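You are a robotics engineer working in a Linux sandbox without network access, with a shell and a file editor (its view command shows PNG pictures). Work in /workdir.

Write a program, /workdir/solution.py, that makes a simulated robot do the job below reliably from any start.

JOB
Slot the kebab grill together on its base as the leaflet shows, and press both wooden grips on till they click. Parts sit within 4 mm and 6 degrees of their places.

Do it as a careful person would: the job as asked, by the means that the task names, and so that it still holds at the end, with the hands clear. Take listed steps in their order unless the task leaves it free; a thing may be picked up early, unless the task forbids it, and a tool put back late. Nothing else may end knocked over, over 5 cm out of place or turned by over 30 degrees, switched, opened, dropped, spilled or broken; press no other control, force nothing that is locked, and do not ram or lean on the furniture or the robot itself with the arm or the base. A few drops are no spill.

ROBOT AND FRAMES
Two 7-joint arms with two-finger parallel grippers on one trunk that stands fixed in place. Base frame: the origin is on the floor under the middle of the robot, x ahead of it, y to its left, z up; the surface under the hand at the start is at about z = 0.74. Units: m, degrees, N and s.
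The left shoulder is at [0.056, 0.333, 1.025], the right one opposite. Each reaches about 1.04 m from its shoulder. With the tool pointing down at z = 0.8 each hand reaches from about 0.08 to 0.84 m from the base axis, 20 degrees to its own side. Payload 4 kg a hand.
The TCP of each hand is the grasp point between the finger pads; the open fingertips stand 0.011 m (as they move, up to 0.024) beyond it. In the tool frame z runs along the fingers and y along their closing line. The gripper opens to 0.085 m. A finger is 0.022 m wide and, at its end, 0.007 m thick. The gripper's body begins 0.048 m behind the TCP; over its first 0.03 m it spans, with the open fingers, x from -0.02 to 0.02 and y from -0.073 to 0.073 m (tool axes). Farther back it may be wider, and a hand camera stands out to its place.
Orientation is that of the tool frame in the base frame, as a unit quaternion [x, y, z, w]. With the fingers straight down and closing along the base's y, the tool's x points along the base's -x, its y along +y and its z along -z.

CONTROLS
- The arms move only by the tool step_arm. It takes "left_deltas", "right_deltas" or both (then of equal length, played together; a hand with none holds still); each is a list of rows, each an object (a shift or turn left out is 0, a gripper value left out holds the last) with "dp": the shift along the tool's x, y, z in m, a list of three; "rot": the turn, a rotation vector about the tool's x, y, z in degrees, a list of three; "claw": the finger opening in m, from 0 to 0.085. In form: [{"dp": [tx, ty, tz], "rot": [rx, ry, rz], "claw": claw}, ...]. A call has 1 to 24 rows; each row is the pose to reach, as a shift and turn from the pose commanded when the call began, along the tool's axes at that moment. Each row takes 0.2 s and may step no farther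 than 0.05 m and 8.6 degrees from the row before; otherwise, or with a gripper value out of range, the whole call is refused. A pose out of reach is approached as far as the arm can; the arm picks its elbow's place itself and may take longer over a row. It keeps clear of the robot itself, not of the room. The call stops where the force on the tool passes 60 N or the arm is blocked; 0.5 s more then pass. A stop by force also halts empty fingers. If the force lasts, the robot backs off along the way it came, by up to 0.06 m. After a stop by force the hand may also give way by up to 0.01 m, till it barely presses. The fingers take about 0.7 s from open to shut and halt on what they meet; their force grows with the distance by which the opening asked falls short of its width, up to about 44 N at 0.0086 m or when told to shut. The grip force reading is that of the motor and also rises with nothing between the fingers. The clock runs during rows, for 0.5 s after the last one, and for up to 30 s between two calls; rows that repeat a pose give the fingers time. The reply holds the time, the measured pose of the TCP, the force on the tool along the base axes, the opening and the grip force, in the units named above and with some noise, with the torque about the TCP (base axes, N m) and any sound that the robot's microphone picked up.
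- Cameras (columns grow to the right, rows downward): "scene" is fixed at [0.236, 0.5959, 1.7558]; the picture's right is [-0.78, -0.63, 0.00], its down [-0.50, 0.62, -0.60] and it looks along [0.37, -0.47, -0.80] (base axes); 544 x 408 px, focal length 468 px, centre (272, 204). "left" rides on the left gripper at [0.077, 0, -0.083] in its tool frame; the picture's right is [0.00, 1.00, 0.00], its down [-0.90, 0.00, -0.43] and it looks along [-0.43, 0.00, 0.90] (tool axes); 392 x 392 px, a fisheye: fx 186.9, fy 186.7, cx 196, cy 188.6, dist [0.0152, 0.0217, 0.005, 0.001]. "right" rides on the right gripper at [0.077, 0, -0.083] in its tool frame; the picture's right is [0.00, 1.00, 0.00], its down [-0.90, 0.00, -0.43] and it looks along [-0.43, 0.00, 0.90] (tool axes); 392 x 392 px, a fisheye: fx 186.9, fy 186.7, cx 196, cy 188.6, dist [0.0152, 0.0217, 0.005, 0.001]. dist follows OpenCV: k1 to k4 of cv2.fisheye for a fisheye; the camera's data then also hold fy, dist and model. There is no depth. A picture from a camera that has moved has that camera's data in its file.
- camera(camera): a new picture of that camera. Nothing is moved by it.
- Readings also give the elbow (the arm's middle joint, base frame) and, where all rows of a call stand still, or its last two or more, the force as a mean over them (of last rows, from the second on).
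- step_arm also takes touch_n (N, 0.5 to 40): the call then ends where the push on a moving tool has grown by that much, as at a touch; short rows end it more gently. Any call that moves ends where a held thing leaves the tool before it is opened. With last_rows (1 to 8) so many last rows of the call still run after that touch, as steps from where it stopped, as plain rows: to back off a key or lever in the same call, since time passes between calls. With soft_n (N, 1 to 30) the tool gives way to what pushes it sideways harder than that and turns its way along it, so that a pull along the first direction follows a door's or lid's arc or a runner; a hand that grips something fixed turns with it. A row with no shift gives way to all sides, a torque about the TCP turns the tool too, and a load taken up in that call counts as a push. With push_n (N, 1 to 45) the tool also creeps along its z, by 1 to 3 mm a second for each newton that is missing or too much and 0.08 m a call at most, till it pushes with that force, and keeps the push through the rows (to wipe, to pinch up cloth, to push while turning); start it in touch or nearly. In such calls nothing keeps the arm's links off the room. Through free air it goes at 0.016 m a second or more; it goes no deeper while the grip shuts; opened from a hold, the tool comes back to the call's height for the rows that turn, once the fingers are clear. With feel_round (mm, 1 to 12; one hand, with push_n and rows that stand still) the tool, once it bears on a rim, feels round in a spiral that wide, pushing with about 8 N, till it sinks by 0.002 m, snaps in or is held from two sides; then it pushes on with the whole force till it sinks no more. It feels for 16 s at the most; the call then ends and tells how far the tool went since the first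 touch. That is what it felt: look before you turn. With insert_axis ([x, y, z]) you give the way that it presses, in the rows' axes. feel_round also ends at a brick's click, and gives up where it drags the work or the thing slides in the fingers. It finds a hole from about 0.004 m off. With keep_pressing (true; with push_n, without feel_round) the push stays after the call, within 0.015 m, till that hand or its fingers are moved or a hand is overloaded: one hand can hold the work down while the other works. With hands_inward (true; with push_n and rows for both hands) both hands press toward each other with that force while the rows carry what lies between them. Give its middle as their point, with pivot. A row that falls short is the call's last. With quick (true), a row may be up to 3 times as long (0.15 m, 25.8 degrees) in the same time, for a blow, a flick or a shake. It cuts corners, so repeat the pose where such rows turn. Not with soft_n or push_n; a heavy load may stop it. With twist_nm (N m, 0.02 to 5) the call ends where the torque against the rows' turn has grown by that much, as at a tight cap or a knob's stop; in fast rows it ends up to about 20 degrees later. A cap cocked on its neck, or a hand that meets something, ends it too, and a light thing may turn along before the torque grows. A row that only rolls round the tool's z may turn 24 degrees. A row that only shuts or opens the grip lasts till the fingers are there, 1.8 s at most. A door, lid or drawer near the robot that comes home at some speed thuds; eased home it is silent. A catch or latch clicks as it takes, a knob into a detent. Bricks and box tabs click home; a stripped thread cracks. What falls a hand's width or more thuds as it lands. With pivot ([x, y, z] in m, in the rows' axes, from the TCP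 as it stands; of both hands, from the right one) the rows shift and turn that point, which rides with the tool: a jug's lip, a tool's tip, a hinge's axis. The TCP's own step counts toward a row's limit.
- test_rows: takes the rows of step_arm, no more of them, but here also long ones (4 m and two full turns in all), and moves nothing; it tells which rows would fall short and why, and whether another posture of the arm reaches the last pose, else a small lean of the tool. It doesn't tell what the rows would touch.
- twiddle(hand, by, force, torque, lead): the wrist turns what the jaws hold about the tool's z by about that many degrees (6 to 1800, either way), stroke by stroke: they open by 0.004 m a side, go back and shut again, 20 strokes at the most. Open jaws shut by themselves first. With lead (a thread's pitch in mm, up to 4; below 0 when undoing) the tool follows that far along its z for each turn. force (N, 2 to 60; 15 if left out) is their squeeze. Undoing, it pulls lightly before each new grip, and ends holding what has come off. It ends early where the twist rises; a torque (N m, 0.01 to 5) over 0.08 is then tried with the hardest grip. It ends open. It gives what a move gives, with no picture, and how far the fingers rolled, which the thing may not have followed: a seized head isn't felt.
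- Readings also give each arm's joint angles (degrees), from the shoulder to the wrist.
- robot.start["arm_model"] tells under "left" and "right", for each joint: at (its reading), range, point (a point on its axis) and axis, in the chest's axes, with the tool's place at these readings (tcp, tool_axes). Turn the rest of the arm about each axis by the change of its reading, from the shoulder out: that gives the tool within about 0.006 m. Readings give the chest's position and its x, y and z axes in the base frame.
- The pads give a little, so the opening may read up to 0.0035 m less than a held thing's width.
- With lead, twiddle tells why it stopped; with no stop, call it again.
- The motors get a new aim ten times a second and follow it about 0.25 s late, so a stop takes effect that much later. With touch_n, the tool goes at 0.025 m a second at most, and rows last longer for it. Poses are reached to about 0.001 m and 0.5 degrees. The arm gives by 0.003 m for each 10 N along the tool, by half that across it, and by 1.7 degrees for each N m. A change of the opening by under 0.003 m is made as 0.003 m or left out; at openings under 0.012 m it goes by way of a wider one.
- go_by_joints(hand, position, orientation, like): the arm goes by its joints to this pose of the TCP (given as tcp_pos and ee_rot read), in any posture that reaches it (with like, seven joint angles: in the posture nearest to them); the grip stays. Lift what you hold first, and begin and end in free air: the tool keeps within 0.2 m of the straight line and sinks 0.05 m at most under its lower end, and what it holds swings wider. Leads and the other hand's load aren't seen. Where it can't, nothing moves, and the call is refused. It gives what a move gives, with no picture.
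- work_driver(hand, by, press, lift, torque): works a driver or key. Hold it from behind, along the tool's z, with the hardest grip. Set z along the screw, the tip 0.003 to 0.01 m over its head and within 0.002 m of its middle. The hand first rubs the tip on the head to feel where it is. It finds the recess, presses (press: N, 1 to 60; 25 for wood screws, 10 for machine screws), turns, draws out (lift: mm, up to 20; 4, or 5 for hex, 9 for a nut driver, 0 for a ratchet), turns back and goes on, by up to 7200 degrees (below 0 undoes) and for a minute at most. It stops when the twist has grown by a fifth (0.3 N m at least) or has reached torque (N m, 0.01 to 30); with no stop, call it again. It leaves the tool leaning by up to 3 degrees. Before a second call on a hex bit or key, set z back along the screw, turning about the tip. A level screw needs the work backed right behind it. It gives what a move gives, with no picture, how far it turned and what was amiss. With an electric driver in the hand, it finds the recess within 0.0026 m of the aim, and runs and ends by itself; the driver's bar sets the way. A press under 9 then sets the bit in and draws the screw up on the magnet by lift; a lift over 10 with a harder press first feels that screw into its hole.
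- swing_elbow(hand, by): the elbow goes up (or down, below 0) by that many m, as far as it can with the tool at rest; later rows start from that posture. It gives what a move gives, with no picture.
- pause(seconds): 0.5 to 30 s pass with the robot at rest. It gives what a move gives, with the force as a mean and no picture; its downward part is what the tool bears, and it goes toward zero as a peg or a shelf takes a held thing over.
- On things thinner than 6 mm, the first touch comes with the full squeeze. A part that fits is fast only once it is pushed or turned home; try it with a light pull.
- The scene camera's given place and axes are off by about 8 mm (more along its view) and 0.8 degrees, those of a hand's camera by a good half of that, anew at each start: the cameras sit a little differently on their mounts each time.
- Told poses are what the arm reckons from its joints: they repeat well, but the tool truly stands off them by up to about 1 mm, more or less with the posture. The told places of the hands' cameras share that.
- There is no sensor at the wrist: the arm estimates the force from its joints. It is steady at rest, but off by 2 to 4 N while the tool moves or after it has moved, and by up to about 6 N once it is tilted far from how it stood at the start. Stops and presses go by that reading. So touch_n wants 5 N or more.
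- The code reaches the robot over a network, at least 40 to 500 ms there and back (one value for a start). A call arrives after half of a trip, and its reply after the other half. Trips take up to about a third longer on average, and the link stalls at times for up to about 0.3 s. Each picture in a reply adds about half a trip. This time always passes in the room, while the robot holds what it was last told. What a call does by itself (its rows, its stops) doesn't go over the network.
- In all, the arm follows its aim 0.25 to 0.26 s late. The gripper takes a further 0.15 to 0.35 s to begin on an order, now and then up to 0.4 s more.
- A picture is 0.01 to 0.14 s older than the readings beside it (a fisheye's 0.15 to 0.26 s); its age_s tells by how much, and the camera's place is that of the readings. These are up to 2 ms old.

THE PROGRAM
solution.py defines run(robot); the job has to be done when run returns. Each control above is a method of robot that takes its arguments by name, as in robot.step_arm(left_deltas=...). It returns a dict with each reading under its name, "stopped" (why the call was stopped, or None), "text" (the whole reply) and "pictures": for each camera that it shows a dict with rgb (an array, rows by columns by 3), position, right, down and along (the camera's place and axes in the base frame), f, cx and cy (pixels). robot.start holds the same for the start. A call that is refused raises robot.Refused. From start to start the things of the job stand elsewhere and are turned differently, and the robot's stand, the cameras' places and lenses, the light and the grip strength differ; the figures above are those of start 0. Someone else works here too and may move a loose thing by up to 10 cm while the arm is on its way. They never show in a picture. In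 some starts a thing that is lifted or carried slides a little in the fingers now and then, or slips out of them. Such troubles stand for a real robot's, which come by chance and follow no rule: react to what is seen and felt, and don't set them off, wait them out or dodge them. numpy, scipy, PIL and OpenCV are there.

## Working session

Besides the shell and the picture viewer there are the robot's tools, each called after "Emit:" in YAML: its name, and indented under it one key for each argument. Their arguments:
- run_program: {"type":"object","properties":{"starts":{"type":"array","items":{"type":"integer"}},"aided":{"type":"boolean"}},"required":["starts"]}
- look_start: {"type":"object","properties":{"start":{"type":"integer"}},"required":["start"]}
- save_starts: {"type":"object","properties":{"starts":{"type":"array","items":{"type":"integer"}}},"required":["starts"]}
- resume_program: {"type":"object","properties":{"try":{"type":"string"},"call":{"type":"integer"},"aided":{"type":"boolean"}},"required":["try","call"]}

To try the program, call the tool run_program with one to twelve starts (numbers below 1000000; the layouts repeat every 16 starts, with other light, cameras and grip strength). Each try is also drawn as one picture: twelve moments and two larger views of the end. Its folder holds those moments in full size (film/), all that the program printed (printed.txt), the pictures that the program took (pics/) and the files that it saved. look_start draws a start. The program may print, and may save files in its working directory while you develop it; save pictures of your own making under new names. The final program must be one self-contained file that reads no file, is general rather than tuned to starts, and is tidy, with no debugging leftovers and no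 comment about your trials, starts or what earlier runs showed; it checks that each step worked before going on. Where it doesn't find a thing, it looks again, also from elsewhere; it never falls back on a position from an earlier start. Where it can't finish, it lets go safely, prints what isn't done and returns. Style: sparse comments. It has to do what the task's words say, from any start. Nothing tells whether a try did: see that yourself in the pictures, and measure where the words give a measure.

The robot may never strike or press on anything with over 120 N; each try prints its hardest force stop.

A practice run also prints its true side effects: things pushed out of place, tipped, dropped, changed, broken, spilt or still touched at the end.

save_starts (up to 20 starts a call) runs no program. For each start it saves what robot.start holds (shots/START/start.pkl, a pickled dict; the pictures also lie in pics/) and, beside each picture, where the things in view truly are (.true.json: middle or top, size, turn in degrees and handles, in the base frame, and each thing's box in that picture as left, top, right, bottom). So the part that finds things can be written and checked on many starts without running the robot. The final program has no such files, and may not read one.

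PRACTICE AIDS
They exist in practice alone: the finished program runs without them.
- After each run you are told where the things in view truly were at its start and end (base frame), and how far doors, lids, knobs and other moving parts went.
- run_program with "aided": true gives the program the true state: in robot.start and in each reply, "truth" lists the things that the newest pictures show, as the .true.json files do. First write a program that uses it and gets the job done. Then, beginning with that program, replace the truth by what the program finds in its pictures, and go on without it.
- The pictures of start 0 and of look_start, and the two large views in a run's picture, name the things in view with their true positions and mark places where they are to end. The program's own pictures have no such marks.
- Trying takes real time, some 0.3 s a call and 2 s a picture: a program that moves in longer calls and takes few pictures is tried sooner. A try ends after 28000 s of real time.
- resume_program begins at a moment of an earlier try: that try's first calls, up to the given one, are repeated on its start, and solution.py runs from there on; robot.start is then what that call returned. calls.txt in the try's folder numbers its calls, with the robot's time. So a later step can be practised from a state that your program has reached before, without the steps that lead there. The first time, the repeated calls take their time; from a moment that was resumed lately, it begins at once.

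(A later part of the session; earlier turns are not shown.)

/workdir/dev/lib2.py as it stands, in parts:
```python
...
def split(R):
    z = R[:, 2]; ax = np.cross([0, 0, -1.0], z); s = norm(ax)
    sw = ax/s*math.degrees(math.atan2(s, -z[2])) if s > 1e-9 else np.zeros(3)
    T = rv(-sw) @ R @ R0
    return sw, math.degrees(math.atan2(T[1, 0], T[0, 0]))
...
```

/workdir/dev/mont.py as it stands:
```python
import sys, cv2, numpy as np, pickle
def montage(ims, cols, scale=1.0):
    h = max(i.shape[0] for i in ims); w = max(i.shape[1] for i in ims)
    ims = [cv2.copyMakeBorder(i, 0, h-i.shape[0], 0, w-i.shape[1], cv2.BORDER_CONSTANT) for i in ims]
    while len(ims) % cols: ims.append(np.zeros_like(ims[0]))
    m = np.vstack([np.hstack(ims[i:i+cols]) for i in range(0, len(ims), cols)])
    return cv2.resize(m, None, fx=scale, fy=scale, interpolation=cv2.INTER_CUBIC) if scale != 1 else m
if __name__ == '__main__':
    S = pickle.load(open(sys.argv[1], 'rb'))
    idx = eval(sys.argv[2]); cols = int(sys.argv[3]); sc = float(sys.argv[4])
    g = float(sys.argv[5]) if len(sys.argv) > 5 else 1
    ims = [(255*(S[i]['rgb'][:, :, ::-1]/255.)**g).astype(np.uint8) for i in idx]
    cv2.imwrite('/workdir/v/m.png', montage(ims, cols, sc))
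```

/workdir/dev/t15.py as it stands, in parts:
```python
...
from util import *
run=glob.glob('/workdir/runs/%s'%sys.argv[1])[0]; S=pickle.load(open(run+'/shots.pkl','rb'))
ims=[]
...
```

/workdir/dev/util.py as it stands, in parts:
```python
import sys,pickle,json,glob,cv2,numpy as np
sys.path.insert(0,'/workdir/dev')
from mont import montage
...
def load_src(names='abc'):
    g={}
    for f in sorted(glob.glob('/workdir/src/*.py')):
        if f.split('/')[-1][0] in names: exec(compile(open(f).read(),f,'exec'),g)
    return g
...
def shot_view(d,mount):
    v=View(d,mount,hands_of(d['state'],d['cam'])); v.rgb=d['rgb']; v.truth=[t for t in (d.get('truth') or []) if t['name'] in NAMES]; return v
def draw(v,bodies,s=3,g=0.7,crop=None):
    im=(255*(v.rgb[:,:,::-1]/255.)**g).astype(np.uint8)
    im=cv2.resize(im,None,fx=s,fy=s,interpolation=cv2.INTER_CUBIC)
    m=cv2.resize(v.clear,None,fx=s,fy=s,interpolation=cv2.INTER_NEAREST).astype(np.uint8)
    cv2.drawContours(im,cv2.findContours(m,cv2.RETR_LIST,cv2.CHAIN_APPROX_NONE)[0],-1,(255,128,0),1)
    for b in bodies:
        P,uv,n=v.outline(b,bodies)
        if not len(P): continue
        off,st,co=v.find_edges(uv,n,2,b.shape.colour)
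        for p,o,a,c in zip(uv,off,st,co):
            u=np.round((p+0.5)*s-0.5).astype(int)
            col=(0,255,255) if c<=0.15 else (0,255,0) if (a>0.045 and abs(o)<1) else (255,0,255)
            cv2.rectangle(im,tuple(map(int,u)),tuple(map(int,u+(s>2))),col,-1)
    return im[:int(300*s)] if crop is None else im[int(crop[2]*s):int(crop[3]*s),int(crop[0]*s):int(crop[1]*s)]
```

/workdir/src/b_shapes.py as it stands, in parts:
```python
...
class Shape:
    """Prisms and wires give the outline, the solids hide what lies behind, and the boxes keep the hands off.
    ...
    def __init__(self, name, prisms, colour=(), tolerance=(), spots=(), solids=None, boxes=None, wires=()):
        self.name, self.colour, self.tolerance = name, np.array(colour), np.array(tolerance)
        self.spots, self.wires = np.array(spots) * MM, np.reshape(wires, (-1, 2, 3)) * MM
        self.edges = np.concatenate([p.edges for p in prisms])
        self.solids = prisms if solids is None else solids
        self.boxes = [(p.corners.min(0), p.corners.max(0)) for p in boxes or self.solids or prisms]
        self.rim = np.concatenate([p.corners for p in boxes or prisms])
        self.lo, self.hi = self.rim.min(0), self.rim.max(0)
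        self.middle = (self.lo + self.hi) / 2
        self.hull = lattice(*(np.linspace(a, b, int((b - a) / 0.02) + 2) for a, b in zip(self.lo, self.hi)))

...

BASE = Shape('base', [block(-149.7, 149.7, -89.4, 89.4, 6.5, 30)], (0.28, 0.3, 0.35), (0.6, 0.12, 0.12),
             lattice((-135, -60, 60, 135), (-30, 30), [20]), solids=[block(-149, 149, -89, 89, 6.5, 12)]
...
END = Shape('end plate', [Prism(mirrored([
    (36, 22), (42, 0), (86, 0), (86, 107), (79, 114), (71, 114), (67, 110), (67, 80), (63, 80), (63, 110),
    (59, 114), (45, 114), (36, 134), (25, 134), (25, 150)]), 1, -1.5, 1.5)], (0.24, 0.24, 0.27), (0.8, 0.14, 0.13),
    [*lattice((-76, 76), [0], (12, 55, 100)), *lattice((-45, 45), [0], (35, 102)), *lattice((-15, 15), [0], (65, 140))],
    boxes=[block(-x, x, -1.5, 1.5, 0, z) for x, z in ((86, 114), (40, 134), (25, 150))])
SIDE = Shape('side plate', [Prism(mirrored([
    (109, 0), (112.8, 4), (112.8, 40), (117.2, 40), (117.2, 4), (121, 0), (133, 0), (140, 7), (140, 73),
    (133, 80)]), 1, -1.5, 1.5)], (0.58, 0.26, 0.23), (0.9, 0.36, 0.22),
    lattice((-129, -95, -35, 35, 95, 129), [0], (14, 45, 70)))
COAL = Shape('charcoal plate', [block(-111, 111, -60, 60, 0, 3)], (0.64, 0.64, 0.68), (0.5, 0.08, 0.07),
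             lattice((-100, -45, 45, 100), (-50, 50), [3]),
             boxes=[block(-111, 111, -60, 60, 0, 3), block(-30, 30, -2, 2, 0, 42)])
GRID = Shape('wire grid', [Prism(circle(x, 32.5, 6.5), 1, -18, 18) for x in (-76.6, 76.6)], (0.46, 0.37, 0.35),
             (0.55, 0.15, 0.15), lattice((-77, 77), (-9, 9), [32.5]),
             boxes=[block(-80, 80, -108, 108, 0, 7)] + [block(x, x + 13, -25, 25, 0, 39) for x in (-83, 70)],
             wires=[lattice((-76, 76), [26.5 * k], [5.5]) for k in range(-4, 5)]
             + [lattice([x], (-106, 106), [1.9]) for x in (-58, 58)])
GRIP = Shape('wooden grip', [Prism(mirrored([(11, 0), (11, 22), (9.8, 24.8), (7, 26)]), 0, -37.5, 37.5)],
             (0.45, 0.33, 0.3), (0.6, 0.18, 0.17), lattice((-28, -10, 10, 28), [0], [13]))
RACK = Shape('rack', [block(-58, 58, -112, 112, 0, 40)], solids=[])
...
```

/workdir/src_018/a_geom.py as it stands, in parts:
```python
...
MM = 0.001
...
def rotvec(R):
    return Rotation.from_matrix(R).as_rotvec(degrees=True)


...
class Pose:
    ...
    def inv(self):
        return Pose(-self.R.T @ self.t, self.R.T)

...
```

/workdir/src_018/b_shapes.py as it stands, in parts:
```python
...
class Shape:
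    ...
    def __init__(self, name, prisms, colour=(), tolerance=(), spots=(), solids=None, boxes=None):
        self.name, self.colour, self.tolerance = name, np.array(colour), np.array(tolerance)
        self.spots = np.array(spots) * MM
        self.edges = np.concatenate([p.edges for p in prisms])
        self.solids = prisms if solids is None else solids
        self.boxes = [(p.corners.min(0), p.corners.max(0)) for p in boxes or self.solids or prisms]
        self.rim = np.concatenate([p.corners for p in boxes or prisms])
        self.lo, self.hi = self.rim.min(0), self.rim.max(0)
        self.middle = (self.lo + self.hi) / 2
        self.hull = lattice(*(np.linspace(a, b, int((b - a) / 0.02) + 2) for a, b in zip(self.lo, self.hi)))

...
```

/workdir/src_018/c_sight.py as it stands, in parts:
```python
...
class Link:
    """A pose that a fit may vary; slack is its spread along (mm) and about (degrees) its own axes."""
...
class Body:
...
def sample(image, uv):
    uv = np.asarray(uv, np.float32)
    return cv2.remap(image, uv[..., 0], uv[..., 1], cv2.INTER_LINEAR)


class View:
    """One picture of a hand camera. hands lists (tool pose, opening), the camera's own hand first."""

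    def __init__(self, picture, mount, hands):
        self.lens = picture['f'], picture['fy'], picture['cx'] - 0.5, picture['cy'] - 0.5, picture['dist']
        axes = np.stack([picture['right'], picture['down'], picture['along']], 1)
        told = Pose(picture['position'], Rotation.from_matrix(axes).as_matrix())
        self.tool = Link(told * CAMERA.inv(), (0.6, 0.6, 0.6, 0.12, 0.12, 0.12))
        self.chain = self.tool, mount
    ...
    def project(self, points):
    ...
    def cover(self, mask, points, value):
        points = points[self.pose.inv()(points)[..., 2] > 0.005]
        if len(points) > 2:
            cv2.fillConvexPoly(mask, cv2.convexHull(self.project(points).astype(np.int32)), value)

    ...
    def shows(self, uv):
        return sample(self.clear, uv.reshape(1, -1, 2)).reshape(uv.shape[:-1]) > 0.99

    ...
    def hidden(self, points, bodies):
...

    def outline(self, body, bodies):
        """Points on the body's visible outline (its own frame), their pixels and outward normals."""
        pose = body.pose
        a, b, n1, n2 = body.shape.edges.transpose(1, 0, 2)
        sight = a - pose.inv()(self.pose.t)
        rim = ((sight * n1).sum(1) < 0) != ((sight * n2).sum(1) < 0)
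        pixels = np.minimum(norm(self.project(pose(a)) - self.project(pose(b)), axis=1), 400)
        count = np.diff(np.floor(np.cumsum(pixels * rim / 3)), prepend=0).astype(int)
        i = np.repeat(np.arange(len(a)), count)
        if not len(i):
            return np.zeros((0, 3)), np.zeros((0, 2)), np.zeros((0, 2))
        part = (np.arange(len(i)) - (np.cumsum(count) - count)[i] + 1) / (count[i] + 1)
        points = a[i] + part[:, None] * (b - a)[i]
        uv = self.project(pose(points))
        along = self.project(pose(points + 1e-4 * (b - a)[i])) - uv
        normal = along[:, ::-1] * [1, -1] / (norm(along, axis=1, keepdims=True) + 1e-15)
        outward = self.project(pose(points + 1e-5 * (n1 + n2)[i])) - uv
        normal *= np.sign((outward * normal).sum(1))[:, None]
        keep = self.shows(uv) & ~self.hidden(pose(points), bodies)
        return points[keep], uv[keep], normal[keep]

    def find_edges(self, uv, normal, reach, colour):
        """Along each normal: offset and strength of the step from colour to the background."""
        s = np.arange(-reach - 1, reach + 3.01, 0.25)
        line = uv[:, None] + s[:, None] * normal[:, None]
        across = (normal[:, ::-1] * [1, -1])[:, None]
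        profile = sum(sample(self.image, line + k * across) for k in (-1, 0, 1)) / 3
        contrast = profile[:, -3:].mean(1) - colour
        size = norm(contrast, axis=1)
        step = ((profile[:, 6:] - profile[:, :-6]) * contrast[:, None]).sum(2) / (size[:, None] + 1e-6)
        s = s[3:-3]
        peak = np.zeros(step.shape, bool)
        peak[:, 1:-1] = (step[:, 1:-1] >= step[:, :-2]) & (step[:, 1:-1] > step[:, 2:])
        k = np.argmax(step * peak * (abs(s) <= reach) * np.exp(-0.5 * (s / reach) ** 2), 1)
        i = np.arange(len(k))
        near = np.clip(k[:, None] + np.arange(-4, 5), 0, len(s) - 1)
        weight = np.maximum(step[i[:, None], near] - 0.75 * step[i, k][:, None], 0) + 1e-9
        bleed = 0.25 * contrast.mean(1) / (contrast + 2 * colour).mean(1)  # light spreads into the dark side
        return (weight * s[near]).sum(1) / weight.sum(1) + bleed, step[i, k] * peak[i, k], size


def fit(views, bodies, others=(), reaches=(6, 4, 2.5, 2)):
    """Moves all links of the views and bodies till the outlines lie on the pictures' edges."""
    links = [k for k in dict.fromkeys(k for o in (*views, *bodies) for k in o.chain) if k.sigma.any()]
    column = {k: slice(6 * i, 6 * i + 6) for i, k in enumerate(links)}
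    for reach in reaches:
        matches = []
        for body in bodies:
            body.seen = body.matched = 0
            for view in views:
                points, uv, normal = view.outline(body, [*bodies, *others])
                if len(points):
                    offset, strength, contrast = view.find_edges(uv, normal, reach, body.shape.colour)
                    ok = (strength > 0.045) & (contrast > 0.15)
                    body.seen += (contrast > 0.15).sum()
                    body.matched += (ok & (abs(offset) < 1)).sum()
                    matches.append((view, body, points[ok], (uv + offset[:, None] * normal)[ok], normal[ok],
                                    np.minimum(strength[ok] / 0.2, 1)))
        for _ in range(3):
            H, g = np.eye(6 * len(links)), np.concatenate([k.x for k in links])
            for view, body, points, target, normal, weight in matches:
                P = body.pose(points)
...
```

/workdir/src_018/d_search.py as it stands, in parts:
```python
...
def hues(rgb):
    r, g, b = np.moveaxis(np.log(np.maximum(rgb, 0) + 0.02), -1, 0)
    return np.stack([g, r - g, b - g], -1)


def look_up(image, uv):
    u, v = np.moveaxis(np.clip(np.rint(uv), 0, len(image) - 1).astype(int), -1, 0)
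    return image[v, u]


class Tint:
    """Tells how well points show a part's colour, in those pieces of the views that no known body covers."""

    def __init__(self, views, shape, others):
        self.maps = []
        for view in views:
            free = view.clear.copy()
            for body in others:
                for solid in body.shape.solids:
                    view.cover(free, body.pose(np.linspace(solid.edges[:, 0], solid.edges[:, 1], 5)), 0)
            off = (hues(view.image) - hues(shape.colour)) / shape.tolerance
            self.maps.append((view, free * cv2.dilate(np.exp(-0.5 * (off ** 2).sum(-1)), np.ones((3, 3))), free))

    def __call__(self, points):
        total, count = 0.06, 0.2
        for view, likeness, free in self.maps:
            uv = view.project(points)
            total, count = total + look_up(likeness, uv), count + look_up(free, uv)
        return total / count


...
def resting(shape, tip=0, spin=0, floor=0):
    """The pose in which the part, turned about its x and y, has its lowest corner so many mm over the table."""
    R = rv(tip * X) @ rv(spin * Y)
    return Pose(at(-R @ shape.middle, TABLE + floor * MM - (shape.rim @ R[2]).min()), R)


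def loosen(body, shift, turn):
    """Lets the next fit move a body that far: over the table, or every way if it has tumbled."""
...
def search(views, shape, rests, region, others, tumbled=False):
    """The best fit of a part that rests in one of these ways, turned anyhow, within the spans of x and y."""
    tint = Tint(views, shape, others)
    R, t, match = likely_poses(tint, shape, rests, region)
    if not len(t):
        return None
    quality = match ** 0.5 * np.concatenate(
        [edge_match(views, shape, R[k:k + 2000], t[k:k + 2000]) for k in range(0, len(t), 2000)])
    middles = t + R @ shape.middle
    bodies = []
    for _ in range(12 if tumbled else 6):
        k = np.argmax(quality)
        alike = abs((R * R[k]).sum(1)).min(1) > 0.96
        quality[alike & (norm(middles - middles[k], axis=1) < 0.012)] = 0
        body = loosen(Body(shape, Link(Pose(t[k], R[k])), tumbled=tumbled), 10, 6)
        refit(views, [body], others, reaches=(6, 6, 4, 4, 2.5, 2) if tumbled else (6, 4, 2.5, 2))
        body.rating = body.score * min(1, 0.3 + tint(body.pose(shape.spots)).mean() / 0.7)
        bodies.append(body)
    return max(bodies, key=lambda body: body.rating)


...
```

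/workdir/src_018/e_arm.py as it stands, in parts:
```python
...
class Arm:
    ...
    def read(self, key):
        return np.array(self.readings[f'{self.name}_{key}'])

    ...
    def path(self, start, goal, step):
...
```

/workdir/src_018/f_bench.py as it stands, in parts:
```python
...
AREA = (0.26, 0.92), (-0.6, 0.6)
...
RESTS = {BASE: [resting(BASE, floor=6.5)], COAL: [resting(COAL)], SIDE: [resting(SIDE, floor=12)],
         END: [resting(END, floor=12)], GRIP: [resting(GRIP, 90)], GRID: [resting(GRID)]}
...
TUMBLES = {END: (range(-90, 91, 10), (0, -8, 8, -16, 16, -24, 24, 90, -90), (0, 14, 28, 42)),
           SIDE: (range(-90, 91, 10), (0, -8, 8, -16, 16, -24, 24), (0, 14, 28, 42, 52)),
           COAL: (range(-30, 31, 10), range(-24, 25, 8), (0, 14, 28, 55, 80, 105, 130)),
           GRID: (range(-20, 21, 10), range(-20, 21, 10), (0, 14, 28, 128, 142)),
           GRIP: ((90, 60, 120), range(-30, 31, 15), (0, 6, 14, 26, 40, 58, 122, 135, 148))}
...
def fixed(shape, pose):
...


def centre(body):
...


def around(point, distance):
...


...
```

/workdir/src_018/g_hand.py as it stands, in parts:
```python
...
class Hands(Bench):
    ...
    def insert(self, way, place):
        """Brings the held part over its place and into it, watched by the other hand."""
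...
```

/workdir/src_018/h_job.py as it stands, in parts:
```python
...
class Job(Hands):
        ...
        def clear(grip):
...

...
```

View /workdir/v/m.png

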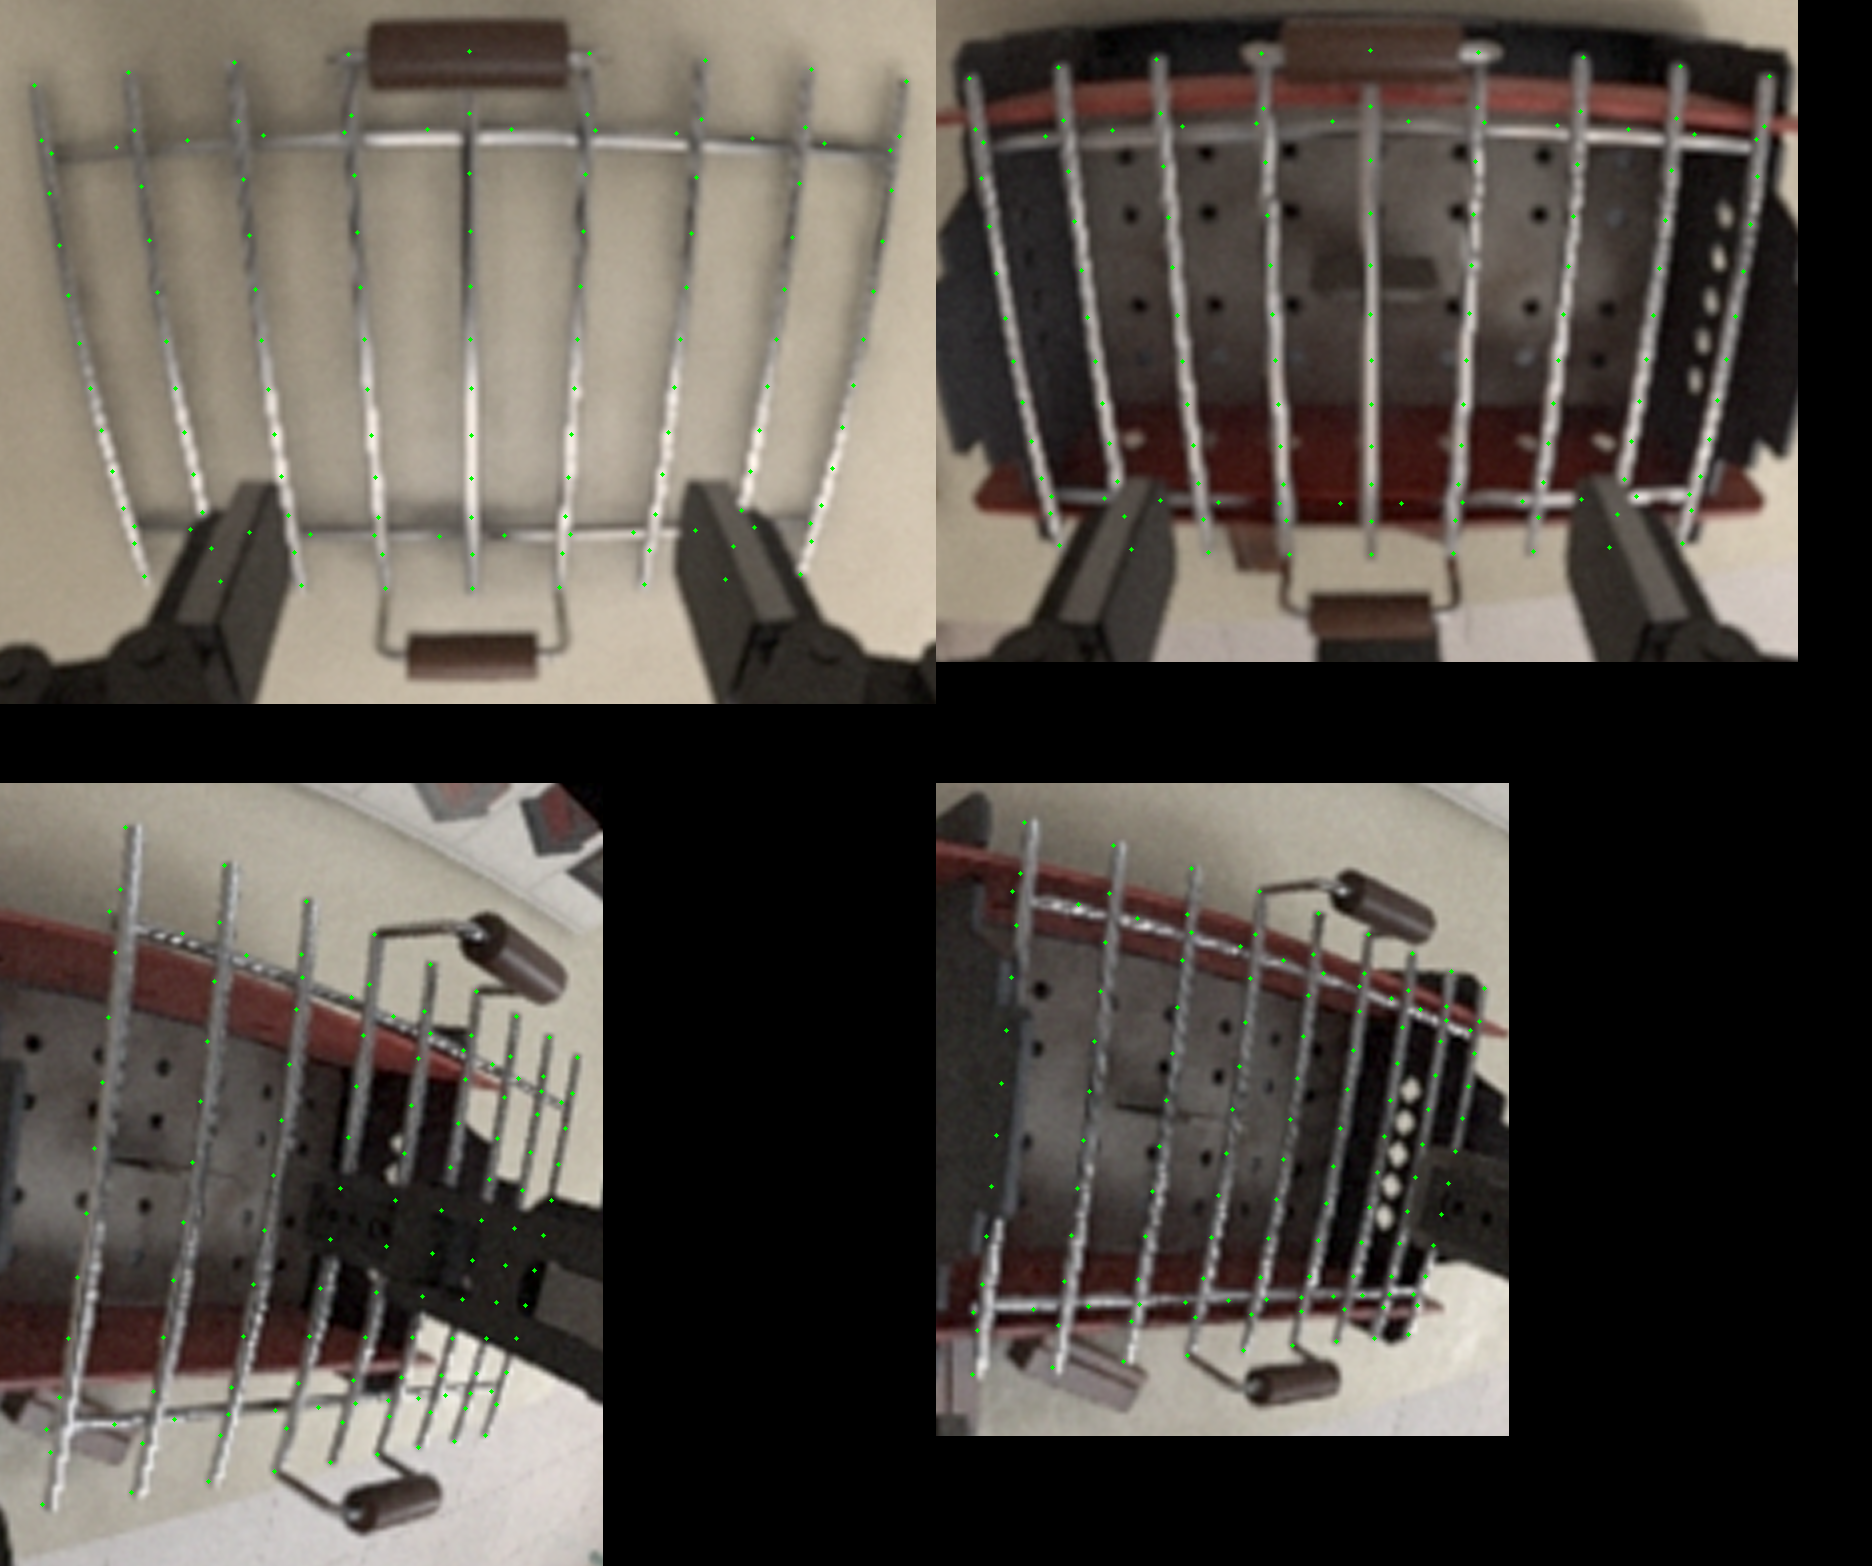

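```bash
cd /workdir && python3 - <<'E'
p='src/b_shapes.py'; s=open(p).read()
s=s.replace('''        self.spots, self.wires = np.array(spots) * MM, np.reshape(wires, (-1, 2, 3)) * MM
        self.edges = np.concatenate([p.edges for p in prisms])
''','''        self.spots = np.array(spots) * MM
        wires = np.pad(np.reshape(wires, (-1, 2, 3)) * MM, ((0, 0), (0, 2), (0, 0)))  # edges without faces
        self.edges = np.concatenate([p.edges for p in prisms] + [wires])
''')
s=s.replace("(-58, 58)])\nGRIP","(-56.5, 56.5)])\nGRIP")
s=s.replace('''BASE = Shape('base',''','''WIRE = 3.5 * MM
BASE = Shape('base',''')
open(p,'w').write(s)

p='src/c_sight.py'; s=open(p).read()
a=s.index('    def outline(self, body, bodies):'); b=s.index('def fit(views')
s=s[:a]+'''    def outline(self, body, bodies):
        """Points on the body's visible outline (its own frame), their pixels, outward normals and wire widths."""
        pose = body.pose
        a, b, n1, n2 = body.shape.edges.transpose(1, 0, 2)
        sight = a - pose.inv()(self.pose.t)
        rim, wire = ((sight * n1).sum(1) < 0) != ((sight * n2).sum(1) < 0), ~n1.any(1)
        pixels = np.minimum(norm(self.project(pose(a)) - self.project(pose(b)), axis=1), 400)
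        count = np.diff(np.floor(np.cumsum(pixels * (rim / 3 + wire / 12))), prepend=0).astype(int)
        i = np.repeat(np.arange(len(a)), count)
        if not len(i):
            return [i] * 4
        part = (np.arange(len(i)) - (np.cumsum(count) - count)[i] + 1) / (count[i] + 1)
        points = a[i] + part[:, None] * (b - a)[i]
        uv = self.project(pose(points))
        along = self.project(pose(points + 1e-4 * (b - a)[i])) - uv
        normal = along[:, ::-1] * [1, -1] / (norm(along, axis=1, keepdims=True) + 1e-15)
        outward = self.project(pose(points + 1e-5 * (n1 + n2)[i])) - uv
        normal *= np.copysign(1, (outward * normal).sum(1))[:, None]
        width = wire[i] * WIRE * self.lens[0] / norm(pose(points) - self.pose.t, axis=1)
        keep = self.shows(uv) & ~self.hidden(pose(points), bodies)
        return points[keep], uv[keep], normal[keep], width[keep]

    def profile(self, uv, normal, offsets):
        line, across = uv[:, None] + offsets[..., None] * normal[:, None], (normal[:, ::-1] * [1, -1])[:, None]
        return sum(sample(self.image, line + k * across) for k in (-1, 0, 1)) / 3

    def find_edges(self, uv, normal, reach, colour):
        """Along each normal: offset, strength and full contrast of the step from colour to the background."""
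        s = np.arange(-reach - 1, reach + 3.01, 0.25)
        profile = self.profile(uv, normal, s)
        contrast = profile[:, -3:].mean(1) - colour
        size = norm(contrast, axis=1)
        step = ((profile[:, 6:] - profile[:, :-6]) * contrast[:, None]).sum(2) / (size[:, None] + 1e-6)
        offset, strength = nearest_peak(s[3:-3], step, reach)
        bleed = 0.25 * contrast.mean(1) / (contrast + 2 * colour).mean(1)  # light spreads into the dark side
        return offset + bleed, strength, size

    def find_wires(self, uv, normal, reach, width):
        """The same for thin lines, which may be lighter or darker than what lies on both sides."""
        s, width = np.arange(-reach - 1, reach + 1.01, 0.25), width[:, None]
        left, right = (self.profile(uv, normal, s + k * (width / 2 + 1.5)) for k in (-1, 1))
        inside = [self.profile(uv, normal, s + k * width) - (left + right) / 2 for k in (-0.3, 0, 0.3)]
        ridge = norm(inside, axis=3).mean(0) - norm(left - right, axis=2) / 2
        return *nearest_peak(s, ridge, reach), np.ones(len(uv))


'''+s[b:]
s=s.replace('''class View:''','''def nearest_peak(s, response, reach):
    peak = np.zeros(response.shape, bool)
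    peak[:, 1:-1] = (response[:, 1:-1] >= response[:, :-2]) & (response[:, 1:-1] > response[:, 2:])
    k = np.argmax(response * peak * (abs(s) <= reach) * np.exp(-0.5 * (s / reach) ** 2), 1)
    i = np.arange(len(k))
    near = np.clip(k[:, None] + np.arange(-4, 5), 0, len(s) - 1)
    weight = np.maximum(response[i[:, None], near] - 0.75 * response[i, k][:, None], 0) + 1e-9
    return (weight * s[near]).sum(1) / weight.sum(1), response[i, k] * peak[i, k]


class View:''')
s=s.replace('''                points, uv, normal = view.outline(body, [*bodies, *others])
                if len(points):
                    offset, strength, contrast = view.find_edges(uv, normal, reach, body.shape.colour)
''','''                points, uv, normal, width = view.outline(body, [*bodies, *others])
                if len(points):
                    found = view.find_edges(uv, normal, reach, body.shape.colour)
                    if width.any():
                        found = np.where(width > 0, view.find_wires(uv, normal, reach, width), found)
                    offset, strength, contrast = found
''')
open(p,'w').write(s)

p='dev/util.py'; s=open(p).read()
s=s.replace("P,uv,n=v.outline(b,bodies)","P,uv,n,w=v.outline(b,bodies)").replace("off,st,co=v.find_edges(uv,n,2,b.shape.colour)","off,st,co=np.where(w>0,v.find_wires(uv,n,2,w),v.find_edges(uv,n,2,b.shape.colour))")
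open(p,'w').write(s)
E
cat > dev/t16.py <<'E'
# wire calibration: residuals per wire, on tours + close views
import sys; sys.path.insert(0,'/workdir/dev')
from util import *
import util
globals().update({k:v for k,v in load_src('abcdef').items() if not k.startswith('__')}); util.View=View; util.Link=Link
SH={s.name:s for s in (BASE,END,SIDE,COAL,GRID,GRIP,RACK)}
res=collections.defaultdict(list)
for run in sorted(glob.glob('/workdir/runs/017_*')):
    S=pickle.load(open(run+'/shots.pkl','rb'))
    groups=collections.defaultdict(list)
    for i,d in enumerate(S):
        if 'fit' in d and i>8 and any(n=='wire grid' for n,t,R in d['fit'][1]):
            g=[(t,R) for n,t,R in d['fit'][1] if n=='wire grid'][0]; groups[tuple(g[0].round(5))].append(i)
    for key,idx in list(groups.items())[:4]:
        views=[shot_view(S[i],Link(Pose(*S[i]['mount']))) for i in idx]
        fitb=S[idx[-1]]['fit'][1]
        b=Body(GRID,Link([Pose(t,R) for n,t,R in fitb if n=='wire grid'][0]),tumbled=True); p0=b.pose
        others=[fixed(SH[n],Pose(t,R)) for n,t,R in fitb if n!='wire grid']
        b.tumbled=len(others)>0
        loosen(b,3,2); fit(views,[b],others)
        T=[t for i in idx for t in S[i]['truth'] or [] if t['name']=='wire grid']
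        print(run[-7:],idx,'%.2f/%d'%(b.score,b.seen),'moved',((centre(b)-p0(GRID.middle))*1000).round(1),rotvec(p0.R.T@b.pose.R).round(1),'err',T and ((centre(b)-T[0]['centre'])*1000).round(1))
        for v in views:
            P,uv,n,w=v.outline(b,[b]+others)
            if not len(P): continue
            off,st,co=v.find_wires(uv,n,2,w)
            for k in np.flatnonzero((w>0)&(st>.06)):
                cross=P[k,2]<.003; ax=X if cross else Y
                sl=(v.project(b.pose(P[k]+.001*ax))-uv[k])@n[k]
                res[cross,round(P[k,0 if cross else 1]*1000)].append(off[k]/sl)
for k in sorted(res): print(k,len(res[k]),'%.2f'%np.median(res[k]),'%.2f'%(np.subtract(*np.percentile(res[k],[84,16]))/2))
E
OMP_NUM_THREADS=1 python3 dev/t16.py
```

```text
start17 [38, 39] 0.82/309 moved [-0.  -0.  -0.2] [ 0.4 -0.   0. ] err [-1.5  0.3  0.1]
start17 [40, 41] 0.73/346 moved [-0.1 -0.8  0.1] [-0.7 -0.1  0.1] err [-0.6 -1.8 -0.1]
start17 [42, 43] 0.83/292 moved [-0.2 -1.6 -0.8] [-0.4 -0.5 -0.2] err [-1.4 -2.2 -0.3]
start18 [48, 49] 0.72/291 moved [-0.  -0.1 -0.2] [0.  0.  0.1] err [-0.2 -1.3  0. ]
start18 [50, 51] 0.70/281 moved [ 0.  -1.1 -0.1] [0.8 0.1 0.2] err [ 1.1 -1.6  0.2]
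start18 [52, 53] 0.84/275 moved [-0.3 -1.4 -1.2] [-0.1 -0.6 -0.2] err [ 0.9 -2.  -0.5]
start18 [60, 61] 0.86/304 moved [ 1.1 -0.1 -1.2] [ 0.3 -1.2 -0.4] err [ 0.8 -0.1 -0. ]
start19 [45, 46] 0.65/335 moved [-0.1 -0.1 -0.7] [ 0.4 -0.   0. ] err [ 0.5 -0.7 -0.3]
start19 [47, 48] 0.74/350 moved [ 0.5 -0.8  0. ] [ 0.4 -0.2  0. ] err [ 0.3 -0.9  0.3]
start19 [49, 50] 0.88/317 moved [ 0.2 -1.  -0.9] [-0.1 -0.3 -0. ] err [ 0.3 -0.9 -0.1]
start19 [57, 58] 0.87/296 moved [ 0.8 -0.3 -0.7] [ 0.4 -0.4  0.3] err [0.2 0.9 0. ]
start25 [43, 44] 0.75/288 moved [-0.1  0.3 -0.5] [ 0.1 -0.1  0. ] err [-1.5  0.8 -0.6]
start25 [45, 46] 0.73/308 moved [ 0.5 -0.8  0.3] [0.4 0.2 0.2] err [-1.3 -0.1  0.4]
start26 [38, 39] 0.67/322 moved [-0.1  0.2 -0.3] [-0.1  0.1  0. ] err [-0.6 -1.6  0.1]
start26 [40, 41] 0.69/358 moved [ 0.1 -0.6  0.5] [-0.4  0.   0. ] err [-0.1 -2.5  0.3]
start26 [42, 43] 0.78/294 moved [ 0.1  0.4 -1.7] [ 0.2 -1.2  1.3] err [-0.8 -2.1  0.1]
start26 [50, 51] 0.83/322 moved [ 0.4  1.6 -1.2] [ 0.  -1.1  0.9] err [-0.5 -0.3  0.6]
start29 [45, 46] 0.72/302 moved [-0.1 -0.2 -0.6] [ 0.2 -0.1  0. ] err [ 0.1 -2.3 -0.5]
start29 [47, 48] 0.72/285 moved [0.9 0.2 0. ] [0.1 0.  0.4] err [ 3.  -0.9 -0.4]
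start29 [49, 50] 0.88/256 moved [ 1.4  0.6 -1.2] [ 0.1 -0.6 -0.1] err [ 2.7 -1.5 -0.4]
(np.False_, -106) 294 0.52 0.86
(np.False_, -80) 325 0.24 0.72
(np.False_, -53) 339 0.13 0.57
(np.False_, -26) 357 0.06 0.52
(np.False_, 0) 368 0.02 0.48
(np.False_, 26) 353 -0.09 0.50
(np.False_, 53) 320 -0.07 0.60
(np.False_, 80) 291 -0.15 0.60
(np.False_, 106) 270 -0.48 0.93
(np.True_, -56) 403 0.10 0.64
(np.True_, 56) 376 0.03 0.67
```

```bash
cd /workdir && python3 - <<'E'
p='src/b_shapes.py'; s=open(p).read()
s=s.replace("[26.5 * k]","[26.35 * k]")
open(p,'w').write(s)
p='src/d_search.py'; s=open(p).read()
a=s.index('class Tint:'); b=s.index('    def __call__(self, points):\n        total, count')
s=s[:a]+'''def likeness(hue, shape):
    return np.exp(-0.5 * (((hue - hues(shape.colour)) / shape.tolerance) ** 2).sum(-1))


class Tint:
    """Tells how well points show a part's colour, in those pieces of the views that no known body accounts for."""

    def __init__(self, views, shape, others):
        self.maps = []
        for view in views:
            hue, free = hues(view.image), view.clear.copy()
            like = likeness(hue, shape)
            for body in (body for body in others if body.shape.solids):
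                aside = np.ones_like(free)
                for solid in body.shape.solids:
                    view.cover(aside, body.pose(np.linspace(solid.edges[:, 0], solid.edges[:, 1], 5)), 0)
                free *= np.maximum(aside, like > likeness(hue, body.shape) + 0.4)
            self.maps.append((view, free * cv2.dilate(like, np.ones((3, 3))), free))

'''+s[b:]
s=s.replace("for view, likeness, free in self.maps:","for view, like, free in self.maps:").replace("look_up(likeness, uv)","look_up(like, uv)")
open(p,'w').write(s)
E
for r in 018_start10 018_start16 018_start17 018_start19 018_start20 018_start21 018_start29 017_start25; do echo $r; grep -n -E "SETBACK|tour" runs/$r/log.txt | sed -E "s/\('(rill base|end plate|ide plate|ooden grip|coal plate| end plate|side plate|grill base)'[^)]*\),? ?//g" | cut -c1-260 | tail -8; done
```

```text
018_start10
115: 957.5  tour 73
135: 968.9  SETBACK Trouble('the wire grid is not where it was') [('wire grid', [0.516, 0.022, 0.88], 89.0, 10), ]
137:1075.0  tour 82
159:1088.0  SETBACK Trouble('the wire grid is not where it was') [('wire grid', [0.516, 0.022, 0.88], 89.0, 10), ]
161:1192.0  tour 91
181:1202.7  SETBACK Trouble('the wire grid is not where it was') [('wire grid', [0.516, 0.022, 0.88], 89.0, 10), ]
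183:1309.3  tour 100
205:1325.0  SETBACK Trouble('the wire grid is not where it was') [('wire grid', [0.516, 0.022, 0.88], 89.0, 10), ]
018_start16
232:1379.8  tour 108
249:1379.8  SETBACK Trouble('the wire grid is out of reach') [('wire grid', [0.613, -0.184, 0.759], 3.0, 180), ]
251:1484.3  tour 116
273:1496.7  SETBACK Trouble('the wire grid is not where it was') [('wire grid', [0.613, -0.184, 0.759], 3.0, 180), ]
275:1608.3  tour 125
292:1608.3  SETBACK Trouble('the wire grid is out of reach') [('wire grid', [0.613, -0.184, 0.759], 3.0, 180), ]
294:1709.6  tour 133
309:1709.6  SETBACK Trouble('the wire grid is out of reach') [('wire grid', [0.613, -0.184, 0.759], 3.0, 180), ]
018_start17
107:1039.4  tour 65
127:1047.1  SETBACK Trouble('the wire grid is not where it was') [('wire grid', [0.545, 0.033, 0.893], 92.0, 18), ]
129:1157.8  tour 74
149:1168.6  SETBACK Trouble('the wire grid is not where it was') [('wire grid', [0.545, 0.033, 0.893], 92.0, 18), ]
151:1278.5  tour 83
171:1290.1  SETBACK Trouble('the wire grid is not where it was') [('wire grid', [0.545, 0.033, 0.893], 92.0, 18), ]
173:1401.6  tour 92
198:1423.9  SETBACK Trouble('the wire grid is not where it was') [('wire grid', [0.545, 0.033, 0.893], 92.0, 18), ]
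018_start19
121:1024.3  tour 75
137:1024.3  SETBACK Trouble('the wire grid is not to be seen') [('wire grid', [0.643, -0.023, 0.88], 89.0, 10), ]
139:1125.4  tour 83
160:1139.9  SETBACK Trouble('the wire grid is not where it was') [('wire grid', [0.643, -0.023, 0.88], 89.0, 10), ]
162:1248.8  tour 92
179:1248.8  SETBACK Trouble('the wire grid is out of reach') [('wire grid', [0.643, -0.023, 0.88], 89.0, 10), ]
181:1353.2  tour 100
203:1367.9  SETBACK Trouble('the wire grid is not where it was') [('wire grid', [0.643, -0.023, 0.88], 89.0, 10), ]
018_start20
110: 936.1  tour 70
125: 936.1  SETBACK Trouble('the wire grid is not to be seen') [('wire grid', [0.333, -0.531, 1.012], 150.0, 49), ]
127:1036.8  tour 78
142:1036.8  SETBACK Trouble('the wire grid is not to be seen') [('wire grid', [0.308, -0.611, 1.023], 149.0, 108), ]
144:1135.7  tour 86
170:1162.0  SETBACK Trouble('the right arm was held up: None') [('wire grid', [0.862, -0.569, 0.759], -175.0, 0), ]
173:1268.4  tour 96
196:1286.7  SETBACK Trouble('the part slipped out of the fingers') [('wire grid', [0.862, -0.569, 0.759], -175.0, 0), ]
018_start21
113: 912.6  tour 72
128: 912.6  SETBACK Trouble('the wire grid is not to be seen') [('wire grid', [0.567, 0.071, 0.879], 85.0, 10), ]
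130:1010.9  tour 80
156:1046.5  SETBACK Trouble('the wire grid is not where it was') [('wire grid', [0.567, 0.071, 0.879], 85.0, 10), ]
158:1147.1  tour 91
174:1147.1  SETBACK Trouble('the wire grid is not to be seen') [('wire grid', [0.567, 0.071, 0.879], 85.0, 10), ]
176:1240.5  tour 99
197:1254.2  SETBACK Trouble('the wire grid is not where it was') [('wire grid', [0.567, 0.071, 0.879], 85.0, 10), ]
018_start29
1: 115.8  tour 0
017_start25
```

```bash
cd /workdir && cat > dev/t17.py <<'E'
# tumbled grid search over many saved tours
import sys,time,re; sys.path.insert(0,'/workdir/dev')
from util import *
globals().update({k:v for k,v in load_src('abcdef').items() if not k.startswith('__')})
import util; util.View=View; util.Link=Link
SH={s.name:s for s in (BASE,END,SIDE,COAL,GRID,GRIP,RACK)}
ims=[]
for name in sys.argv[1].split(','):
    run='/workdir/runs/'+name; S=pickle.load(open(run+'/shots.pkl','rb'))
    ks=[int(k) for k in re.findall(r'tour (\d+)',open(run+'/log.txt').read())] or [0]+[len(S)-8]*3
    for k in ks[-3:-1]:
        shots=S[k:k+8]
        views=[shot_view(d,Link(Pose(*d['mount']))) for d in shots]
        others=[Body(SH[n],Link(Pose(t,R))) for n,t,R in shots[-1]['bodies'] if n!='wire grid']
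        T=[t for d in shots for t in d['truth'] or [] if t['name']=='wire grid']
        if not T: continue
        T=T[0]
        def show(tag,b,t0): return '%s %s %.0fs'%(tag, b and '%.2f/%.2f/%d err %s yaw %.0f tilt %.0f'%(b.rating,b.score,b.seen,((centre(b)-T['centre'])*1000).round(),b.pose.yaw,b.pose.tilt),time.time()-t0)
        t0=time.time(); a=show('std',search(views,GRID,RESTS[GRID],AREA,others),t0)
        t0=time.time(); rests=[resting(GRID,*w) for w in itertools.product(*TUMBLES[GRID])]
        b=search(views,GRID,rests,around(T['centre'],0.2),others,tumbled=True)
        print(name,k,T['centre'],T['yaw'],T['tilt'],'|',a,'|',show('tumbled',b,t0),flush=True)
E
export OMP_NUM_THREADS=1; (python3 dev/t17.py 018_start10,018_start17,018_start19 > v/a.txt &  python3 dev/t17.py 018_start21,018_start20,017_start25,018_start16 > v/b.txt; wait); cat v/a.txt v/b.txt
```

```text
018_start10 82 [0.516, 0.022, 0.88] 89.0 10 | std 0.16/0.18/434 err [   8.  263. -121.] yaw 6 tilt 0 2s | tumbled 0.28/0.28/147 err [-114.   15.  -60.] yaw 106 tilt 27 5s
018_start10 91 [0.516, 0.022, 0.88] 89.0 10 | std 0.57/0.57/56 err [   7.  -12. -120.] yaw 177 tilt 0 2s | tumbled 0.34/0.34/40 err [   7.  -27. -124.] yaw 9 tilt 3 5s
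018_start17 74 [0.545, 0.033, 0.893] 92.0 18 | std 0.17/0.17/396 err [  13.  234. -134.] yaw 103 tilt 0 2s | tumbled 0.50/0.50/114 err [-145.    3.   57.] yaw -4 tilt 31 4s
018_start17 83 [0.545, 0.033, 0.893] 92.0 18 | std 0.26/0.26/96 err [ 379.  378. -133.] yaw 53 tilt 0 2s | tumbled 0.31/0.31/519 err [ 14.   8. -47.] yaw 167 tilt 28 4s
018_start19 83 [0.643, -0.023, 0.88] 89.0 10 | std 0.26/0.26/34 err [  19.  -20. -120.] yaw 28 tilt 0 2s | tumbled 0.30/0.30/138 err [ 15. -65. -72.] yaw 171 tilt 18 6s
018_start19 92 [0.643, -0.023, 0.88] 89.0 10 | std 0.41/0.43/59 err [  56.   79. -121.] yaw 93 tilt 0 2s | tumbled 0.29/0.29/388 err [ 22. -22. -46.] yaw 15 tilt 21 4s
018_start21 80 [0.567, 0.071, 0.879] 85.0 10 | std 0.15/0.15/379 err [ -73.  319. -120.] yaw 118 tilt 0 2s | tumbled 0.28/0.28/389 err [  6. -64. -46.] yaw -178 tilt 28 4s
018_start21 91 [0.567, 0.071, 0.879] 85.0 10 | std 0.50/0.51/65 err [   4.  -27. -120.] yaw 175 tilt 0 2s | tumbled 0.27/0.27/520 err [  8. -25. -28.] yaw 18 tilt 25 4s
018_start20 78 [0.333, -0.531, 1.012] 150.0 49 | std 0.19/0.19/320 err [  60.  812. -253.] yaw 73 tilt 0 2s | tumbled 0.22/0.23/61 err [ 116. -196. -161.] yaw 76 tilt 25 2s
018_start20 86 [0.308, -0.611, 1.023] 150.0 108 | std 0.17/0.17/112 err [ 615.  988. -264.] yaw 54 tilt 0 3s | tumbled 0.16/0.23/49 err [ 110. -199. -195.] yaw 80 tilt 28 2s
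017_start25 47 [0.603, 0.117, 0.887] -103.0 0 | std 0.23/0.23/53 err [ -10.   -6. -128.] yaw 21 tilt 0 2s | tumbled 0.89/0.89/654 err [0. 0. 1.] yaw 167 tilt 0 5s
017_start25 47 [0.603, 0.117, 0.887] -103.0 0 | std 0.23/0.23/53 err [ -10.   -6. -128.] yaw 21 tilt 0 2s | tumbled 0.89/0.89/654 err [0. 0. 1.] yaw 167 tilt 0 4s
018_start16 116 [0.613, -0.184, 0.759] 3.0 180 | std 0.22/0.22/318 err [ 41. 525.   1.] yaw 61 tilt 0 3s | tumbled 0.30/0.30/117 err [ 151. -104.  193.] yaw 79 tilt 19 4s
018_start16 125 [0.613, -0.184, 0.759] 3.0 180 | std 0.15/0.16/363 err [ 55. 527.   1.] yaw 55 tilt 0 2s | tumbled 0.28/0.28/126 err [ -8. 188.  29.] yaw 83 tilt 25 5s
```

```bash
cd /workdir && sed -i 's/GRID: (range(-20, 21, 10), range(-20, 21, 10), (0, 14, 28, 128, 142)),/GRID: (range(-60, 61, 12), range(-60, 61, 10), range(0, 150, 10)),/' src/f_bench.py && export OMP_NUM_THREADS=1; (python3 dev/t17.py 018_start10,018_start17 > v/a.txt &  python3 dev/t17.py 018_start21,018_start19 > v/b.txt; wait); cat v/a.txt v/b.txt
```

```text
018_start10 82 [0.516, 0.022, 0.88] 89.0 10 | std 0.16/0.18/434 err [   8.  263. -121.] yaw 6 tilt 0 2s | tumbled 0.46/0.46/136 err [-92.  35. -31.] yaw 130 tilt 59 9s
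018_start10 91 [0.516, 0.022, 0.88] 89.0 10 | std 0.57/0.57/56 err [   7.  -12. -120.] yaw 177 tilt 0 2s | tumbled 0.82/0.82/650 err [ 0.  1. -1.] yaw -1 tilt 10 9s
018_start17 74 [0.545, 0.033, 0.893] 92.0 18 | std 0.17/0.17/396 err [  13.  234. -134.] yaw 103 tilt 0 2s | tumbled 0.85/0.85/604 err [-1. -1. -0.] yaw 0 tilt 18 9s
018_start17 83 [0.545, 0.033, 0.893] 92.0 18 | std 0.26/0.26/96 err [ 379.  378. -133.] yaw 53 tilt 0 2s | tumbled 0.77/0.77/656 err [-0.  1.  1.] yaw 0 tilt 18 9s
018_start21 80 [0.567, 0.071, 0.879] 85.0 10 | std 0.15/0.15/379 err [ -73.  319. -120.] yaw 118 tilt 0 2s | tumbled 0.82/0.82/625 err [-0.  1. -0.] yaw 175 tilt 10 9s
018_start21 91 [0.567, 0.071, 0.879] 85.0 10 | std 0.50/0.51/65 err [   4.  -27. -120.] yaw 175 tilt 0 2s | tumbled 0.37/0.37/645 err [0. 5. 3.] yaw 175 tilt 15 9s
018_start19 83 [0.643, -0.023, 0.88] 89.0 10 | std 0.26/0.26/34 err [  19.  -20. -120.] yaw 28 tilt 0 2s | tumbled 0.81/0.81/647 err [ 1. -0. -1.] yaw -1 tilt 10 8s
018_start19 92 [0.643, -0.023, 0.88] 89.0 10 | std 0.41/0.43/59 err [  56.   79. -121.] yaw 93 tilt 0 2s | tumbled 0.76/0.76/588 err [ 2. -0. -1.] yaw -1 tilt 10 9s
```

```bash
cd /workdir && python3 - <<'E'
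p='src/d_search.py'; s=open(p).read()
s=s.replace("for _ in range(12 if tumbled else 6):","for _ in range(40 if tumbled else 6):")
s=s.replace("alike = abs((R * R[k]).sum(1)).min(1) > 0.96","alike = abs((R * R[k]).sum(1)).min(1) > (0.99 if tumbled else 0.96)")
s=s.replace("""        body.rating = body.score * min(1, 0.3 + tint(body.pose(shape.spots)).mean() / 0.7)
""","""        in_view = body.seen / (sum(len(view.outline(body, [body])[0]) for view in views) + 1)
        body.rating = body.score * min(1, 0.3 + tint(body.pose(shape.spots)).mean() / 0.7) * min(1, 4 * in_view)
""")
open(p,'w').write(s)
E
export OMP_NUM_THREADS=1; (python3 dev/t17.py 018_start10,018_start17 > v/a.txt &  python3 dev/t17.py 018_start21,018_start19 > v/b.txt; wait); cat v/a.txt v/b.txt
```

```text
018_start10 82 [0.516, 0.022, 0.88] 89.0 10 | std 0.16/0.18/434 err [   8.  263. -121.] yaw 6 tilt 0 2s | tumbled 0.78/0.78/491 err [-0.  1. -1.] yaw 179 tilt 10 12s
018_start10 91 [0.516, 0.022, 0.88] 89.0 10 | std 0.21/0.57/56 err [   7.  -12. -120.] yaw 177 tilt 0 3s | tumbled 0.82/0.82/658 err [ 0.  1. -1.] yaw -1 tilt 10 17s
018_start17 74 [0.545, 0.033, 0.893] 92.0 18 | std 0.17/0.17/396 err [  13.  234. -134.] yaw 103 tilt 0 2s | tumbled 0.86/0.86/597 err [-1. -1. -0.] yaw 0 tilt 18 17s
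018_start17 83 [0.545, 0.033, 0.893] 92.0 18 | std 0.26/0.26/96 err [ 379.  378. -133.] yaw 53 tilt 0 2s | tumbled 0.82/0.82/658 err [-0.  0. -0.] yaw -180 tilt 18 15s
018_start21 80 [0.567, 0.071, 0.879] 85.0 10 | std 0.15/0.15/379 err [ -73.  319. -120.] yaw 118 tilt 0 2s | tumbled 0.82/0.82/628 err [-0.  1. -0.] yaw 175 tilt 10 15s
018_start21 91 [0.567, 0.071, 0.879] 85.0 10 | std 0.21/0.51/65 err [   4.  -27. -120.] yaw 175 tilt 0 3s | tumbled 0.79/0.79/626 err [1. 1. 1.] yaw -5 tilt 10 16s
018_start19 83 [0.643, -0.023, 0.88] 89.0 10 | std 0.16/0.17/479 err [ -19.  318. -121.] yaw 137 tilt 0 2s | tumbled 0.82/0.82/658 err [ 1. -1. -1.] yaw 179 tilt 10 14s
018_start19 92 [0.643, -0.023, 0.88] 89.0 10 | std 0.17/0.43/59 err [  56.   79. -121.] yaw 93 tilt 0 2s | tumbled 0.77/0.77/596 err [ 2. -0. -0.] yaw -1 tilt 10 14s
```

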